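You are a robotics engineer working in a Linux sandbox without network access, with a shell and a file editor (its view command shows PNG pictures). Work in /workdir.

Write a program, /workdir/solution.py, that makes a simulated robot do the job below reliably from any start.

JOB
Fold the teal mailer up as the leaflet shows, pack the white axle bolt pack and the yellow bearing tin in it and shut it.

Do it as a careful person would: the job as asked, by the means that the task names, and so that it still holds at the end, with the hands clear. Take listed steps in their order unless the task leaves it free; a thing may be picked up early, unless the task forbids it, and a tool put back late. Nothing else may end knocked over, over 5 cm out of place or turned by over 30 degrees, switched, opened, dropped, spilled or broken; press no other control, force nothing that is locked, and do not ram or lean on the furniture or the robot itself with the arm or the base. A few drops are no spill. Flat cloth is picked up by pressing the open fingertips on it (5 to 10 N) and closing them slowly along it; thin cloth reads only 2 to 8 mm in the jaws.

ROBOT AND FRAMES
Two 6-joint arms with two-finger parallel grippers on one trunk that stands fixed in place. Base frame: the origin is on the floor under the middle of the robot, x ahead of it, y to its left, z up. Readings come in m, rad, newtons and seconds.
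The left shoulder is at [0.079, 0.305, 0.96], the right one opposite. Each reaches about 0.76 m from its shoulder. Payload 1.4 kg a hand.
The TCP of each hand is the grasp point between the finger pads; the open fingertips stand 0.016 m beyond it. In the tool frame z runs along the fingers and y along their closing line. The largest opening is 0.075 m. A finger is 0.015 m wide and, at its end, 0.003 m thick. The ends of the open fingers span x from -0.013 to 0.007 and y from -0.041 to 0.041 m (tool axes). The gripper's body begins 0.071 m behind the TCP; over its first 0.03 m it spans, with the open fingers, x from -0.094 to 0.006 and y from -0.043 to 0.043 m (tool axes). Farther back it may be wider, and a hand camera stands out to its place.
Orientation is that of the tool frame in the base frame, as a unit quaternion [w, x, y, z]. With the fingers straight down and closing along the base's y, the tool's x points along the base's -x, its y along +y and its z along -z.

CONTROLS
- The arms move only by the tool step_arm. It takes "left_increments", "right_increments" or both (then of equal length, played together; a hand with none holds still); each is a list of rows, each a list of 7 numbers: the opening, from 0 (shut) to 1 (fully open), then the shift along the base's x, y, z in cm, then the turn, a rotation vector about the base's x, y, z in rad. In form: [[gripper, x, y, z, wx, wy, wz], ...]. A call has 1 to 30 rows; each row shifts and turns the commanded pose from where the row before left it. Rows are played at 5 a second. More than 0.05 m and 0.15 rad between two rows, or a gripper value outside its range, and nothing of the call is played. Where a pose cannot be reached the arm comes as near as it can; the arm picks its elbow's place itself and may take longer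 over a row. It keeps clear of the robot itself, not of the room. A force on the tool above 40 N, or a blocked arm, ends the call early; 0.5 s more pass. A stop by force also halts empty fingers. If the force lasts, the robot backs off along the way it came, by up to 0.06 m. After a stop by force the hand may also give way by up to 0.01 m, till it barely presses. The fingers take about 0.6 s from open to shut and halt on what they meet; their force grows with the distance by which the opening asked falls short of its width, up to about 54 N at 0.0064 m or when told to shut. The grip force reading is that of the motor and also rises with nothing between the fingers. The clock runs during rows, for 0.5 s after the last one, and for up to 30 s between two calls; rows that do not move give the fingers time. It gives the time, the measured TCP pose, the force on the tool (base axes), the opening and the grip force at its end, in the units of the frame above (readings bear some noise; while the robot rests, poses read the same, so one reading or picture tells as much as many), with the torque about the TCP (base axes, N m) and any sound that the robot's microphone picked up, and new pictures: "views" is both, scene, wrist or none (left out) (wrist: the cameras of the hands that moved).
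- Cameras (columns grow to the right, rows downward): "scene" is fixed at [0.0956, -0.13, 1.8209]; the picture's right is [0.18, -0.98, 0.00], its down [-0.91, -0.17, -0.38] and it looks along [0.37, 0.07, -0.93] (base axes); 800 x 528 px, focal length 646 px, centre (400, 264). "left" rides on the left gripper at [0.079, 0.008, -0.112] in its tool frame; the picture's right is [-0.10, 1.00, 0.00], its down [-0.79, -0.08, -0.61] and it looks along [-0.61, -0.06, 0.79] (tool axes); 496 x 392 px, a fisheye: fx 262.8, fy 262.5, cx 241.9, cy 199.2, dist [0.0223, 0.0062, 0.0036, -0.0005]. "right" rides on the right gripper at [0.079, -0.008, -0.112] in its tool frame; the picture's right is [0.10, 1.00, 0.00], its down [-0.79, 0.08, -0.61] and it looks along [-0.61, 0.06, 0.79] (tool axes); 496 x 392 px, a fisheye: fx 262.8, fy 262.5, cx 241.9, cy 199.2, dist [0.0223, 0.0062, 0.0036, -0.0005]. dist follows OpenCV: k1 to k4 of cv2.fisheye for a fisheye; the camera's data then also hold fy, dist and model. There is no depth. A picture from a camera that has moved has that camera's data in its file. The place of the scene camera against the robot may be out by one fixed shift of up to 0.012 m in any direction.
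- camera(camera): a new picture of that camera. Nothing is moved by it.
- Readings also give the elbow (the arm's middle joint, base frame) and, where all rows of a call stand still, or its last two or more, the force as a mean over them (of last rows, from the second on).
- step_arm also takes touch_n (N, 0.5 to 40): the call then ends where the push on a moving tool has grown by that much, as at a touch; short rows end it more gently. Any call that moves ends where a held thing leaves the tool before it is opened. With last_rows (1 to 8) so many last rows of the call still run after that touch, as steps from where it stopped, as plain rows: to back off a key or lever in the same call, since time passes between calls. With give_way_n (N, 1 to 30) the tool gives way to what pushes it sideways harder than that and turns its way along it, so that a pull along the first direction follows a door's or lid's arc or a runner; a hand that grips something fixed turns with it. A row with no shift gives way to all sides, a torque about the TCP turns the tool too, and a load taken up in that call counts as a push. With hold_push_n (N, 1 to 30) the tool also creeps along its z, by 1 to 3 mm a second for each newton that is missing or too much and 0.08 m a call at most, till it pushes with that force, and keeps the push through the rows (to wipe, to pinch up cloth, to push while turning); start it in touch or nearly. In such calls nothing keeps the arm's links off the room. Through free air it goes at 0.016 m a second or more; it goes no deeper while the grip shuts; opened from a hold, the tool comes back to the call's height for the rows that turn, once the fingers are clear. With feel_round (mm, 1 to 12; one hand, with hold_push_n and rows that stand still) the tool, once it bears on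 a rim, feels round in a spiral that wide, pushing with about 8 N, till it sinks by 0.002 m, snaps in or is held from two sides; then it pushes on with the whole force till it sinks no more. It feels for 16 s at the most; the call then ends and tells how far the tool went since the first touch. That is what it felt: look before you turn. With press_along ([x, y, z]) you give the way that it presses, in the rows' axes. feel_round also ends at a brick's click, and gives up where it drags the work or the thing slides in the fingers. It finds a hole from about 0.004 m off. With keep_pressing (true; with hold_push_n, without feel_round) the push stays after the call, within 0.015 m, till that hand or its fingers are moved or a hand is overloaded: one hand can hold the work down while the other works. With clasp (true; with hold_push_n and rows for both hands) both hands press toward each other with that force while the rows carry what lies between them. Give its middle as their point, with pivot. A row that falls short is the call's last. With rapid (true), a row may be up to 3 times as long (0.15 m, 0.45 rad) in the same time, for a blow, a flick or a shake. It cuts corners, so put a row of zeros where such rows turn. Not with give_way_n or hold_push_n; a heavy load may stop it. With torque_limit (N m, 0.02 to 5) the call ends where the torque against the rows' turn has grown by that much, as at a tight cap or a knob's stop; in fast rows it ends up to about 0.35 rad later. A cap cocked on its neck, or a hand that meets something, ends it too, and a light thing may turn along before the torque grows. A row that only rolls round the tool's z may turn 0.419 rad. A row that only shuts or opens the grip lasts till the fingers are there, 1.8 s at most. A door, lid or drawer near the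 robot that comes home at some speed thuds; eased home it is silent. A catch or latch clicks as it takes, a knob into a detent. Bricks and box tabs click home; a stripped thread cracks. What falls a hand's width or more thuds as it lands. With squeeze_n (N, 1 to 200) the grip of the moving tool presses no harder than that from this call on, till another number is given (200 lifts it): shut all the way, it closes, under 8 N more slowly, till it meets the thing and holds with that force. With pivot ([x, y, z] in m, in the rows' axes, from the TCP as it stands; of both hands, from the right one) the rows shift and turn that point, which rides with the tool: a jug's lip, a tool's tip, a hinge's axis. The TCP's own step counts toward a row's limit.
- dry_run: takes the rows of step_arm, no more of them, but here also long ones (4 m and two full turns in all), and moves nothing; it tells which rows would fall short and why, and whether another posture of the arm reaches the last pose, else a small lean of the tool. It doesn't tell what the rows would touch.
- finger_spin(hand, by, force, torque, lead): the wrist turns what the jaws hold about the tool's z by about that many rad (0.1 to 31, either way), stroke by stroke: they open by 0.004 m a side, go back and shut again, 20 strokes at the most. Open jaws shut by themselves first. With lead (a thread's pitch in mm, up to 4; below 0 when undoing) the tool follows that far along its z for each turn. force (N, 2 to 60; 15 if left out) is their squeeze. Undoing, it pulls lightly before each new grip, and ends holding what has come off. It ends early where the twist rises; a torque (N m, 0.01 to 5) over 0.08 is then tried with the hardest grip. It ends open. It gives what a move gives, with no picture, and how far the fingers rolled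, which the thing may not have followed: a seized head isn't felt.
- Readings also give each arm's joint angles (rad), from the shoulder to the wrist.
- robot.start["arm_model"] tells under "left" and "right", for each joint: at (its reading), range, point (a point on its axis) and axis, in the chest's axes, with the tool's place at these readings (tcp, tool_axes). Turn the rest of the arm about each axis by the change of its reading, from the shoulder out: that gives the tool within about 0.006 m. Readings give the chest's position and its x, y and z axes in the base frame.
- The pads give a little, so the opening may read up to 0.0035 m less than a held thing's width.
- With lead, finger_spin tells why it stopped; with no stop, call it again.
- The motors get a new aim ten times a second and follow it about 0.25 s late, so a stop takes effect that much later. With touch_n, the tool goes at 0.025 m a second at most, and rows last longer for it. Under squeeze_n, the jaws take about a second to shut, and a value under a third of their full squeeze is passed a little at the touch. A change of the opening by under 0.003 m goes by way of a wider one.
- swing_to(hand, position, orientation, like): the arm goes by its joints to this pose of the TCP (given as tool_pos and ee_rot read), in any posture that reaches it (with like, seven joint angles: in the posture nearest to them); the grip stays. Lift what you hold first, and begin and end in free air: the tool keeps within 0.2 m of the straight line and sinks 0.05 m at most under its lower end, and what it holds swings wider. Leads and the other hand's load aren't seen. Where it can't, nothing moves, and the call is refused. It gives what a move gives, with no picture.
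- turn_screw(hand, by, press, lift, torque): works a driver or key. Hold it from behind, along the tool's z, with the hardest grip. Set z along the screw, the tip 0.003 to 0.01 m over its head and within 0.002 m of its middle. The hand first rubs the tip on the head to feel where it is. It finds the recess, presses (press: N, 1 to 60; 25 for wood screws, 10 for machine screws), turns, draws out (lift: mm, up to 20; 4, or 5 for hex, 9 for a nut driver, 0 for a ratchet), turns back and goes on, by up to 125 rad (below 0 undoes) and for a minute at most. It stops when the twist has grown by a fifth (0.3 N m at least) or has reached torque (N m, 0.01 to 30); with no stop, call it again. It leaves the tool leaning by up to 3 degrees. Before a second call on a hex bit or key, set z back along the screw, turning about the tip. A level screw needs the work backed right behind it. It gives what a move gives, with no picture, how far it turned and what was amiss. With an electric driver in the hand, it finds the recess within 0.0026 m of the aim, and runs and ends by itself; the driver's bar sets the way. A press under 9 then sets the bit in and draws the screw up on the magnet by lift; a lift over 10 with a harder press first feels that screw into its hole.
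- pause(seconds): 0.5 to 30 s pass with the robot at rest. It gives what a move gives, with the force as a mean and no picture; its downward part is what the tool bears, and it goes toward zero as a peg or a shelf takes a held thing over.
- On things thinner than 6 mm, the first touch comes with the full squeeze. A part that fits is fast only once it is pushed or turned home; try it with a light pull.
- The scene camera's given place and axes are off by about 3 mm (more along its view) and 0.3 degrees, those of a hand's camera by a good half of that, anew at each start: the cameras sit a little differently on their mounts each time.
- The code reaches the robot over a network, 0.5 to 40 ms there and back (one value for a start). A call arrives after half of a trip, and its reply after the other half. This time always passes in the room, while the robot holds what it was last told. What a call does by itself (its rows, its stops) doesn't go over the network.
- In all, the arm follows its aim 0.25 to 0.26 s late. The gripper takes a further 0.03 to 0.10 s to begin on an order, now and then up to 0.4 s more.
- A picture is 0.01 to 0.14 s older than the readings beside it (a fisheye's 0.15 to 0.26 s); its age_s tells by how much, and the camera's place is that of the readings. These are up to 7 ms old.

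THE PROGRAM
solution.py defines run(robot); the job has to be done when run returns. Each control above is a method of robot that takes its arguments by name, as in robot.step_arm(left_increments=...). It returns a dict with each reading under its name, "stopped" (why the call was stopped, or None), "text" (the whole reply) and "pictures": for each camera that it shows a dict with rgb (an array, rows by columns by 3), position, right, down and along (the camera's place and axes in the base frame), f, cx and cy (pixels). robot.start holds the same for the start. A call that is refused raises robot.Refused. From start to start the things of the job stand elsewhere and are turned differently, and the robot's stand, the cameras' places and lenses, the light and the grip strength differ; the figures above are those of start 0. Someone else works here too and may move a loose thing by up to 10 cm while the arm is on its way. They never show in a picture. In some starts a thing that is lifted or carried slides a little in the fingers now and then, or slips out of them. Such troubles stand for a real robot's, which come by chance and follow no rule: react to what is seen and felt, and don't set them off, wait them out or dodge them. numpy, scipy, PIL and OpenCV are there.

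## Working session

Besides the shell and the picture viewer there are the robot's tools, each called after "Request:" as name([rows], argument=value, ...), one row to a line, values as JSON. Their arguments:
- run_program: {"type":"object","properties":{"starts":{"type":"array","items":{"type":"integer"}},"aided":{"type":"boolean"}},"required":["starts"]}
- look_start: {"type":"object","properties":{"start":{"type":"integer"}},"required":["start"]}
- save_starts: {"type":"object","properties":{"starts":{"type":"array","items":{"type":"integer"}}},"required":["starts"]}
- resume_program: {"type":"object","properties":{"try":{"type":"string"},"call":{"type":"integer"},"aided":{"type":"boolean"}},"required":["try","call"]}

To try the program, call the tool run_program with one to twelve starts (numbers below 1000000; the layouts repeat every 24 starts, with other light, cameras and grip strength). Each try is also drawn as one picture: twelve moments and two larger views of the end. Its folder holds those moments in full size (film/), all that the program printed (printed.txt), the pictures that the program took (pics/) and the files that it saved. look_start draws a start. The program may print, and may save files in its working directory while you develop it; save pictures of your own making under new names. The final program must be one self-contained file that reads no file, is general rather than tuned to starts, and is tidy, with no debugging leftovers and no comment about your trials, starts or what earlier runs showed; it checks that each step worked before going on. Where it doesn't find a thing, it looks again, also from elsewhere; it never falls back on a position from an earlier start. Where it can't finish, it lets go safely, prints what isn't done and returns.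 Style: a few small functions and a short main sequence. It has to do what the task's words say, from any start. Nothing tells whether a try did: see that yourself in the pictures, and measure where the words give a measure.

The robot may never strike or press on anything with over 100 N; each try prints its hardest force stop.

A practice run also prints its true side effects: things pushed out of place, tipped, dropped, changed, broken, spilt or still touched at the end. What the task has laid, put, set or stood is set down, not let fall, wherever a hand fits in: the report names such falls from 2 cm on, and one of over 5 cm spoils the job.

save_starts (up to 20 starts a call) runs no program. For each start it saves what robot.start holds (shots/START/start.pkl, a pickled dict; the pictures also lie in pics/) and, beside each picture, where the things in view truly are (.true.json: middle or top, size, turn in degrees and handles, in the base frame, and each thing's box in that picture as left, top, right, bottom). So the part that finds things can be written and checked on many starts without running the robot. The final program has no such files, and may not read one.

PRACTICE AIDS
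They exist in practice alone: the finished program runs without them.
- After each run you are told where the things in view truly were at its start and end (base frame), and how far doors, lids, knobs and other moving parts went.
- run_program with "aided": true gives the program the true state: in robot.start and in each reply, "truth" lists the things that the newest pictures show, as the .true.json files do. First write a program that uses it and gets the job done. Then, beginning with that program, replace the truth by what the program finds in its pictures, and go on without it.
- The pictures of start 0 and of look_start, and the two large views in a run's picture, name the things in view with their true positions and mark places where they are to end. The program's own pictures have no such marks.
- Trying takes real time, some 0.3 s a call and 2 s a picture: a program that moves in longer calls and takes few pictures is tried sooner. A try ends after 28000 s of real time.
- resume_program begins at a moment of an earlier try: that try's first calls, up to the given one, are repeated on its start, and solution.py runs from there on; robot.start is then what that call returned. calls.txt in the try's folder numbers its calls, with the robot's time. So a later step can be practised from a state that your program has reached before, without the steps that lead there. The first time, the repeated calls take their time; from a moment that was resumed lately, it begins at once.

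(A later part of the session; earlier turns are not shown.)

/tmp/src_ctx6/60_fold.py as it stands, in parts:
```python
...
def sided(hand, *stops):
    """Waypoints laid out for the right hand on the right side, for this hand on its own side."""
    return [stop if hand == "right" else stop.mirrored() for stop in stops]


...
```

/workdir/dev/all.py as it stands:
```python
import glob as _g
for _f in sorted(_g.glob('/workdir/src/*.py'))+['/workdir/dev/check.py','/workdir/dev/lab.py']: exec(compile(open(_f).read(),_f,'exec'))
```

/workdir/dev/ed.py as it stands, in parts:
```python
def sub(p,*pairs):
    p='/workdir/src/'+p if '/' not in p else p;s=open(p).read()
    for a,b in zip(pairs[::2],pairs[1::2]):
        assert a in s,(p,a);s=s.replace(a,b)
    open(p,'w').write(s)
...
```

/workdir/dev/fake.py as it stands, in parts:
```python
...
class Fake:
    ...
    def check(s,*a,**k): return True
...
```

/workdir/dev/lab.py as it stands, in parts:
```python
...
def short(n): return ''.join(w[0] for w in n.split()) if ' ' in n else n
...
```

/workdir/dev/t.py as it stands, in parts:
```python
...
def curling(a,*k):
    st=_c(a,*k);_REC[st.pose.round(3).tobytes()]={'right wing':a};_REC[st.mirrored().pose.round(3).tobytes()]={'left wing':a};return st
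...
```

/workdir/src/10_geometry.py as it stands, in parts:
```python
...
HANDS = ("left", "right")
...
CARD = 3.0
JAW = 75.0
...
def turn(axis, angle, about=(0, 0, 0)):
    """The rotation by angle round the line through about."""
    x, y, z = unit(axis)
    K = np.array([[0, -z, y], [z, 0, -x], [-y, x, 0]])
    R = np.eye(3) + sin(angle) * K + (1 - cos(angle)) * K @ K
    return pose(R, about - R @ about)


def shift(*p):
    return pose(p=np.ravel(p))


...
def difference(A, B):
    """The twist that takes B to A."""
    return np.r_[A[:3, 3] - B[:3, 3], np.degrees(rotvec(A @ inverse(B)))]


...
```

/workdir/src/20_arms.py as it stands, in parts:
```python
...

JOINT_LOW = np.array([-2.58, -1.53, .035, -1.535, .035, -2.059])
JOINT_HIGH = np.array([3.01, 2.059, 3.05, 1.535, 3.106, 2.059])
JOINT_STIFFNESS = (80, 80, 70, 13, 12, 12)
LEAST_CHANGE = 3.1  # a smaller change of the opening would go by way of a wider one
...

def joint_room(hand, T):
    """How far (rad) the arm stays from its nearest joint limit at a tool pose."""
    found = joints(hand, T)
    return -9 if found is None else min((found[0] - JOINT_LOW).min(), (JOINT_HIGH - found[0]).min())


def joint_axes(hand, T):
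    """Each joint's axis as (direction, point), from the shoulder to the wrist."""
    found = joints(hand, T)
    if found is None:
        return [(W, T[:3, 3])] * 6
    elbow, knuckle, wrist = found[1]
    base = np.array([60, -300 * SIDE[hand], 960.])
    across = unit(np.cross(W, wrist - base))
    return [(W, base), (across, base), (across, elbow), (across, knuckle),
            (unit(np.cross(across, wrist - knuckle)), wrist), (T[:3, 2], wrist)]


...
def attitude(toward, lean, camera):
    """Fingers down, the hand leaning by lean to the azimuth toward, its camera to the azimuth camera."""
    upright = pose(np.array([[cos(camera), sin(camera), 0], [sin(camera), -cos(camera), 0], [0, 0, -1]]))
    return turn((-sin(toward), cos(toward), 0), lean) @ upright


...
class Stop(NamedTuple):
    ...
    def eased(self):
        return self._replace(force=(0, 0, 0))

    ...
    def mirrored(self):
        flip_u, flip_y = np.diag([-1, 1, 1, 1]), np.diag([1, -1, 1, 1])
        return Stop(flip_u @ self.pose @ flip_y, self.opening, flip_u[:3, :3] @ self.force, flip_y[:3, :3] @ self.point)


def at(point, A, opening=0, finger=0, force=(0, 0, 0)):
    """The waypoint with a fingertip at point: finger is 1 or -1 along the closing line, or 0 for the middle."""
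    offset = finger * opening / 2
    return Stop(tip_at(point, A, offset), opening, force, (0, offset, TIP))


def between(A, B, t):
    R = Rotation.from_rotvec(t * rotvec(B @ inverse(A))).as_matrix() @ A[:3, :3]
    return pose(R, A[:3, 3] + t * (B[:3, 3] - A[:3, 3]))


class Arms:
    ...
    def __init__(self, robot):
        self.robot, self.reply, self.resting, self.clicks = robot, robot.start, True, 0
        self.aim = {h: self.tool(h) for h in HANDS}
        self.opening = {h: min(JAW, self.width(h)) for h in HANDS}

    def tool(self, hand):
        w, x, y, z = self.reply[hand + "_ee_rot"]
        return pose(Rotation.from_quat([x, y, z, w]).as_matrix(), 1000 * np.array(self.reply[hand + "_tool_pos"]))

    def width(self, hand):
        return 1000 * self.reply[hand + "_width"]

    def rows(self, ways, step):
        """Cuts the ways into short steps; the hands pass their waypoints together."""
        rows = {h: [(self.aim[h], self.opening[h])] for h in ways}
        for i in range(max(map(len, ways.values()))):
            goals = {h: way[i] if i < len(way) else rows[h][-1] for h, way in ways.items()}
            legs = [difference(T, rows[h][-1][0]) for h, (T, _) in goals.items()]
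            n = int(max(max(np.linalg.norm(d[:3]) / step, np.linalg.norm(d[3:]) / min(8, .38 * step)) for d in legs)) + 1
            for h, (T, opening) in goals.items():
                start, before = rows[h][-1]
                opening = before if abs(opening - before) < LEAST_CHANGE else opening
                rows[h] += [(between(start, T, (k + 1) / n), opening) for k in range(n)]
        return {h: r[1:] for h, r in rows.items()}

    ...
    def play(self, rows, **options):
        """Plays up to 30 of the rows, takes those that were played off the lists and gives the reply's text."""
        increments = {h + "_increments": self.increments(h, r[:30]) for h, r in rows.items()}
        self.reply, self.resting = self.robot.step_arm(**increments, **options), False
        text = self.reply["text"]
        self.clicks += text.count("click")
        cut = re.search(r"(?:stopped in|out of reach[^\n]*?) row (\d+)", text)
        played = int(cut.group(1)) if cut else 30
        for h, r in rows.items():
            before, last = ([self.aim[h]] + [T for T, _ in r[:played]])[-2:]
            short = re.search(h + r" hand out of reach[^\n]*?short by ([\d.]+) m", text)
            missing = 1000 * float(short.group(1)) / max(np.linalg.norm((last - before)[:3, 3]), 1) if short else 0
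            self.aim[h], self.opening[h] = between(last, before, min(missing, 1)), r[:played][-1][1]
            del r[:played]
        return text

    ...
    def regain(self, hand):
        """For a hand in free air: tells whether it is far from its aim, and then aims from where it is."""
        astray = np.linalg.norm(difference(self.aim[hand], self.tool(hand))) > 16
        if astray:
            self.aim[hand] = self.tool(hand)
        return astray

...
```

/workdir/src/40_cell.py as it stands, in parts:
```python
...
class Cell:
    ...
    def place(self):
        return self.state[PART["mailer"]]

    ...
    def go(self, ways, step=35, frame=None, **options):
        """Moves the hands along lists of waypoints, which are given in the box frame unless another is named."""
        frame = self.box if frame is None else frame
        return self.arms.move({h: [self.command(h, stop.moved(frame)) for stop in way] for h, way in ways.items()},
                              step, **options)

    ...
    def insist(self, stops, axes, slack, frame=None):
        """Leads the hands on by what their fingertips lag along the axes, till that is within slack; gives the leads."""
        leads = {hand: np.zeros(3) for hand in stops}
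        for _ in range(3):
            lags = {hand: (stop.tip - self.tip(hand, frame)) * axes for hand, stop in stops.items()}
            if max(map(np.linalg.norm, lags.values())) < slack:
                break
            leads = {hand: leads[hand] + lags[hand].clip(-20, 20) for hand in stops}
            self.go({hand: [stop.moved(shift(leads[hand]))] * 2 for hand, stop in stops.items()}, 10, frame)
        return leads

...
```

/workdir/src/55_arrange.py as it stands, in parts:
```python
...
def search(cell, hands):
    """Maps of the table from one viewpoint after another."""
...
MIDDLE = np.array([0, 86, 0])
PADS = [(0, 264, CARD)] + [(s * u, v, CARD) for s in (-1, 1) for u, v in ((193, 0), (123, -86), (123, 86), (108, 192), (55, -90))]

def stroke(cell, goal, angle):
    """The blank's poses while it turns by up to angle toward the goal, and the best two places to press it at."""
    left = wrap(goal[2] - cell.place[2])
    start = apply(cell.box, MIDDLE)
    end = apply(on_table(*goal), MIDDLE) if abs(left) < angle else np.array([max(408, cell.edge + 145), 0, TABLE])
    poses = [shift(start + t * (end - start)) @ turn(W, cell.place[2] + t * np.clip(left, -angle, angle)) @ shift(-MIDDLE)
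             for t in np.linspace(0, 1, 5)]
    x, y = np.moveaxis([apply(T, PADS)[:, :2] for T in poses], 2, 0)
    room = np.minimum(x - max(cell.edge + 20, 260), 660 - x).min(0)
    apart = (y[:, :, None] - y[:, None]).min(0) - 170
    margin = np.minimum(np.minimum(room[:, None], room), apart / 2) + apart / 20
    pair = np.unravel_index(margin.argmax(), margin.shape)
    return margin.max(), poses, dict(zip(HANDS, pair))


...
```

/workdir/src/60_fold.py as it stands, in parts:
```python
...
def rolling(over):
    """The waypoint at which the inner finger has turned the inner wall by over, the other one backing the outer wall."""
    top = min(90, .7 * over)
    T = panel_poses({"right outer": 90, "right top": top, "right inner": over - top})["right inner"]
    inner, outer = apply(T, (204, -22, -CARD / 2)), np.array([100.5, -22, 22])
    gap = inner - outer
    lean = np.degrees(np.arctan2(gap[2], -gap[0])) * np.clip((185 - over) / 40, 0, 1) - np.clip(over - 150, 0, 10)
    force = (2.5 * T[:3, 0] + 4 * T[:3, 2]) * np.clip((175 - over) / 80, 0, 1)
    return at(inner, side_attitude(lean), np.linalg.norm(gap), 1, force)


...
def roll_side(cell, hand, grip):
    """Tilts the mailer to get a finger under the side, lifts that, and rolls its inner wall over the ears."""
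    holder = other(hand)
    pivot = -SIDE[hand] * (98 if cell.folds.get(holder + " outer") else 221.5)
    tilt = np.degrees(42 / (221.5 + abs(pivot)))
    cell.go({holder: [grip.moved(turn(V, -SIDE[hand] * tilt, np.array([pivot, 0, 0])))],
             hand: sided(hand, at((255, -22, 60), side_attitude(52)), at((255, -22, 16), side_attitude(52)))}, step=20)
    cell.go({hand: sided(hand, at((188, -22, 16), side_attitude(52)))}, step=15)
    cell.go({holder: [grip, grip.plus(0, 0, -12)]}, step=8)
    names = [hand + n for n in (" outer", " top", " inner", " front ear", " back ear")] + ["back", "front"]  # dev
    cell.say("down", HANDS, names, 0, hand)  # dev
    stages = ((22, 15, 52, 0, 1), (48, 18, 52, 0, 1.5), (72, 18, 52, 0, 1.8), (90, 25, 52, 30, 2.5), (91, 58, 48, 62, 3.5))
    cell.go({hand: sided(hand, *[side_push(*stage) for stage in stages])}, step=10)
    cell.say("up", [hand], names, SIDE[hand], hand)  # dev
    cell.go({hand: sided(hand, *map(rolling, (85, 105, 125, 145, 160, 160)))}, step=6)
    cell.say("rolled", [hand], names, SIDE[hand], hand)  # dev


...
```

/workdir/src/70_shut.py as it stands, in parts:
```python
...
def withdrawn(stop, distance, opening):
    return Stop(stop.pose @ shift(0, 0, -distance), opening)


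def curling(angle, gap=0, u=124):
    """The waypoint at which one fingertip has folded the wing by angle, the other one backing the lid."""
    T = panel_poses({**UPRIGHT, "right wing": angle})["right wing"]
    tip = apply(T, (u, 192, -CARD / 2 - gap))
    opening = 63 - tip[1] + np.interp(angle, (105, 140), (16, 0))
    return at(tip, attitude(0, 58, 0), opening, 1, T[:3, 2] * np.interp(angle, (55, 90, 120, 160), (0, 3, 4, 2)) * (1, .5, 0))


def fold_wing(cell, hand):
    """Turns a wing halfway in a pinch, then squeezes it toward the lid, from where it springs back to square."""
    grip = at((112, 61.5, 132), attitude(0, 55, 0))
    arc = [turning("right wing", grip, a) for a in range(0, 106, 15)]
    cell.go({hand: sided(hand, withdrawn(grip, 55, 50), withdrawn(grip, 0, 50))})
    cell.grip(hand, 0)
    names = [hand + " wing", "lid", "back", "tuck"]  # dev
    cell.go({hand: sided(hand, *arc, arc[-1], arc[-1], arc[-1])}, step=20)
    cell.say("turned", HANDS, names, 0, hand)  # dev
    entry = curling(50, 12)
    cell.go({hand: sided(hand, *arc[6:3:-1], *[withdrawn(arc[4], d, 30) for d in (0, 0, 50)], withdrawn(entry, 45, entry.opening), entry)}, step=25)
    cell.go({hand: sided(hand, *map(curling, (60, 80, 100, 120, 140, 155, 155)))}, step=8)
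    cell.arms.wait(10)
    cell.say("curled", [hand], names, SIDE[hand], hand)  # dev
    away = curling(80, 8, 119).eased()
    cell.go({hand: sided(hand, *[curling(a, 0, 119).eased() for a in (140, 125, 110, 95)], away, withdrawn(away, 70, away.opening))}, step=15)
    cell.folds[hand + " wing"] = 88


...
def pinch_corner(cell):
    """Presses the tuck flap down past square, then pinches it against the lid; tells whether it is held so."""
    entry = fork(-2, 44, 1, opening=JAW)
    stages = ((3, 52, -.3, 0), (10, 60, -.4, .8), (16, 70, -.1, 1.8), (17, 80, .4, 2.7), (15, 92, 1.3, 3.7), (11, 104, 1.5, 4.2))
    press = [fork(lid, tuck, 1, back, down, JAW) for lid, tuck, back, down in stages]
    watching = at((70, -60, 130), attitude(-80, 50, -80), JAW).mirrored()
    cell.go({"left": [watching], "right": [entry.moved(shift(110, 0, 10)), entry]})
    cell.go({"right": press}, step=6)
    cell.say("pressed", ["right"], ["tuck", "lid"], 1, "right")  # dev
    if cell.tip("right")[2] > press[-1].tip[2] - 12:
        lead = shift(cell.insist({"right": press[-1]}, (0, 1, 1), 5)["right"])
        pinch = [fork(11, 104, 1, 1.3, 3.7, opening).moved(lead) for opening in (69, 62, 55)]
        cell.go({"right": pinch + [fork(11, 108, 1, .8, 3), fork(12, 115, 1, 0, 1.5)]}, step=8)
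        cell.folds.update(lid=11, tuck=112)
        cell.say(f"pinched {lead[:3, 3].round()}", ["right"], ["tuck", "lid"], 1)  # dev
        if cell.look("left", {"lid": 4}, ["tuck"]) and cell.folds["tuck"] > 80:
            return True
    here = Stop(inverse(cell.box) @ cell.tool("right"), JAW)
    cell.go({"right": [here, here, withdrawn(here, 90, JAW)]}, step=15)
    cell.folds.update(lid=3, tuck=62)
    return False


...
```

```bash
cd /workdir; grep -rhn "short by" runs/04*/log.txt runs/03*/log.txt 2>/dev/null | grep -o "short by.*" | sort | uniq | tail -4; python3 - <<'E'
exec(open('dev/ed.py').read())
sub('src/20_arms.py','''            short = re.search(h + r" hand out of reach[^\\n]*?short by ([\\d.]+) m", text)
            missing = 1000 * float(short.group(1)) / max(np.linalg.norm((last - before)[:3, 3]), 1) if short else 0
            self.aim[h], self.opening[h] = between(last, before, min(missing, 1)), r[:played][-1][1]
''','''            if f"{h} hand out of reach" in text:
                last = between(before, last, .5)
                self.unsure.add(h)
            self.aim[h], self.opening[h] = last, r[:played][-1][1]
''',
'''        self.opening = {h: min(JAW, self.width(h)) for h in HANDS}
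''','''        self.opening = {h: min(JAW, self.width(h)) for h in HANDS}
        self.unsure = set()
''',
'''        """For a hand in free air: tells whether it is far from its aim, and then aims from where it is."""
        astray = np.linalg.norm(difference(self.aim[hand], self.tool(hand))) > 16
        if astray:
            self.aim[hand] = self.tool(hand)
''','''        """For a hand in free air: tells whether its aim is off or in doubt, and then aims from where it is."""
        astray = hand in self.unsure or np.linalg.norm(difference(self.aim[hand], self.tool(hand))) > 16
        if astray:
            self.aim[hand] = self.tool(hand)
            self.unsure.discard(hand)
''',
'''            n = int(max(max(np.linalg.norm(d[:3]) / step, np.linalg.norm(d[3:]) / min(8, .38 * step)) for d in legs)) + 1
''','''            n = int((np.linalg.norm(np.reshape(legs, (-1, 2, 3)), axis=2) / (step, min(8, .38 * step))).max()) + 1
''')
s=open('src/10_geometry.py').read()
s=open('src/20_arms.py').read();a=s.index('def joint_room');b=s.index('def joint_axes');jr=s[a:b];s=s[:a]+s[b:]
a=s.index('JOINT_LOW');b=s.index('JOINT_STIFFNESS');lim=s[a:b];s=s[:a]+s[b:];open('src/20_arms.py','w').write(s)
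c=open('dev/check.py').read();open('dev/check.py','w').write(lim+jr+c)
sub('src/40_cell.py','Leads the hands on by what their fingertips lag along the axes, till that is within slack; gives the leads.','Leads the hands on till their fingertips lag by less than slack along the axes; gives the leads.')
sub('src/55_arrange.py','''PADS = [(0, 264, CARD)] + [(s * u, v, CARD) for s in (-1, 1) for u, v in ((193, 0), (123, -86), (123, 86), (108, 192), (55, -90))]''',
'''PADS = [(u, v, CARD) for u, v in [(0, 264)] + mirrored([(193, 0), (123, -86), (123, 86), (108, 192), (55, -90)])]''',
'''    poses = [shift(start + t * (end - start)) @ turn(W, cell.place[2] + t * np.clip(left, -angle, angle)) @ shift(-MIDDLE)
''','''    swing = np.clip(left, -angle, angle)
    poses = [shift(start + t * (end - start)) @ turn(W, cell.place[2] + t * swing) @ shift(-MIDDLE)
''')
sub('src/60_fold.py','The waypoint at which the inner finger has turned the inner wall by over, the other one backing the outer wall.','The waypoint at which one finger has turned the inner wall by over, the other one backing the outer wall.',
'''    stages = ((22, 15, 52, 0, 1), (48, 18, 52, 0, 1.5), (72, 18, 52, 0, 1.8), (90, 25, 52, 30, 2.5), (91, 58, 48, 62, 3.5))''',
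'''    stages = ((22, 15, 52, 0, 1), (48, 18, 52, 0, 1.5), (72, 18, 52, 0, 1.8), (90, 25, 52, 30, 2.5),
              (91, 58, 48, 62, 3.5))''')
sub('src/70_shut.py','''    return at(tip, attitude(0, 58, 0), opening, 1, T[:3, 2] * np.interp(angle, (55, 90, 120, 160), (0, 3, 4, 2)) * (1, .5, 0))''',
'''    newtons = np.interp(angle, (55, 90, 120, 160), (0, 3, 4, 2))
    return at(tip, attitude(0, 58, 0), opening, 1, newtons * T[:3, 2] * (1, .5, 0))''',
'''    entry = curling(50, 12)
    cell.go({hand: sided(hand, *arc[6:3:-1], *[withdrawn(arc[4], d, 30) for d in (0, 0, 50)], withdrawn(entry, 45, entry.opening), entry)}, step=25)''',
'''    release, entry = arc[6:3:-1] + [withdrawn(arc[4], d, 30) for d in (0, 0, 50)], curling(50, 12)
    cell.go({hand: sided(hand, *release, withdrawn(entry, 45, entry.opening), entry)}, step=25)''',
'''    away = curling(80, 8, 119).eased()
    cell.go({hand: sided(hand, *[curling(a, 0, 119).eased() for a in (140, 125, 110, 95)], away, withdrawn(away, 70, away.opening))}, step=15)''',
'''    back = [curling(a, gap, 119).eased() for a, gap in ((140, 0), (125, 0), (110, 0), (95, 0), (80, 8))]
    cell.go({hand: sided(hand, *back, withdrawn(back[-1], 70, back[-1].opening))}, step=15)''',
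'''    stages = ((3, 52, -.3, 0), (10, 60, -.4, .8), (16, 70, -.1, 1.8), (17, 80, .4, 2.7), (15, 92, 1.3, 3.7), (11, 104, 1.5, 4.2))''',
'''    stages = ((3, 52, -.3, 0), (10, 60, -.4, .8), (16, 70, -.1, 1.8), (17, 80, .4, 2.7), (15, 92, 1.3, 3.7),
              (11, 104, 1.5, 4.2))''')
E
python3 dev/build.py; python3 dev/t.py 220 | wc -l; sed -n '/^class Arms/,/^# ----/p' solution.py
```

```text
short by 0.012
short by 0.012 m and 0.
short by 0.017
short by 0.033
1567 lines; longest 120
69
class Arms:
    """Moves the hands along lists of (pose, opening) and keeps track of what was commanded."""

    def __init__(self, robot):
        self.robot, self.reply, self.resting, self.clicks = robot, robot.start, True, 0
        self.aim = {h: self.tool(h) for h in HANDS}
        self.opening = {h: min(JAW, self.width(h)) for h in HANDS}
        self.unsure = set()

    def tool(self, hand):
        w, x, y, z = self.reply[hand + "_ee_rot"]
        return pose(Rotation.from_quat([x, y, z, w]).as_matrix(), 1000 * np.array(self.reply[hand + "_tool_pos"]))

    def width(self, hand):
        return 1000 * self.reply[hand + "_width"]

    def rows(self, ways, step):
        """Cuts the ways into short steps; the hands pass their waypoints together."""
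        rows = {h: [(self.aim[h], self.opening[h])] for h in ways}
        for i in range(max(map(len, ways.values()))):
            goals = {h: way[i] if i < len(way) else rows[h][-1] for h, way in ways.items()}
            legs = [difference(T, rows[h][-1][0]) for h, (T, _) in goals.items()]
            n = int((np.linalg.norm(np.reshape(legs, (-1, 2, 3)), axis=2) / (step, min(8, .38 * step))).max()) + 1
            for h, (T, opening) in goals.items():
                start, before = rows[h][-1]
                opening = before if abs(opening - before) < LEAST_CHANGE else opening
                rows[h] += [(between(start, T, (k + 1) / n), opening) for k in range(n)]
        return {h: r[1:] for h, r in rows.items()}

    def increments(self, hand, rows):
        before = [self.aim[hand]] + [T for T, _ in rows]
        steps = [(difference(T, A), opening) for (T, opening), A in zip(rows, before)]
        return [[float(opening / JAW), *map(float, d[:3] / 10), *map(float, np.radians(d[3:]))] for d, opening in steps]

    def play(self, rows, **options):
        """Plays up to 30 of the rows, takes those that were played off the lists and gives the reply's text."""
        increments = {h + "_increments": self.increments(h, r[:30]) for h, r in rows.items()}
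        self.reply, self.resting = self.robot.step_arm(**increments, **options), False
        text = self.reply["text"]
        self.clicks += text.count("click")
        cut = re.search(r"(?:stopped in|out of reach[^\n]*?) row (\d+)", text)
        played = int(cut.group(1)) if cut else 30
        for h, r in rows.items():
            before, last = ([self.aim[h]] + [T for T, _ in r[:played]])[-2:]
            if f"{h} hand out of reach" in text:
                last = between(before, last, .5)
                self.unsure.add(h)
            self.aim[h], self.opening[h] = last, r[:played][-1][1]
            del r[:played]
        return text

    def move(self, ways, step=35, **options):
        """Plays the ways, step mm a row; tells whether they were played to the end."""
        rows, retries = self.rows(ways, step), 3
        while any(rows.values()):
            text = self.play(rows, **options)
            if self.reply["stopped"]:
                remaining = {h: rows.get(h) or [(self.aim[h], self.opening[h])] for h in HANDS}
                self.aim, retries = {h: self.tool(h) for h in HANDS}, retries - 1
                if retries < 0 or not re.search("left the tool|was blocked", text):
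                    return False
                rows = self.rows(remaining, step)
            elif "out of reach" in text:
                return False
        return True

    def regain(self, hand):
        """For a hand in free air: tells whether its aim is off or in doubt, and then aims from where it is."""
        astray = hand in self.unsure or np.linalg.norm(difference(self.aim[hand], self.tool(hand))) > 16
        if astray:
            self.aim[hand] = self.tool(hand)
            self.unsure.discard(hand)
        return astray

    def wait(self, seconds):
        self.reply, self.resting = self.robot.pause(seconds=seconds), True

    def settle(self):
        if not self.resting:
            self.wait(.6)


# ---------------------------------------------------------------- pictures
```

```bash
cd /workdir; ls; wc -l solution.py; python3 -c "import ast;ast.parse(open('solution.py').read())"
```

```text
dev
pics
runs
shots
solution.py
src
start0
1567 solution.py
```

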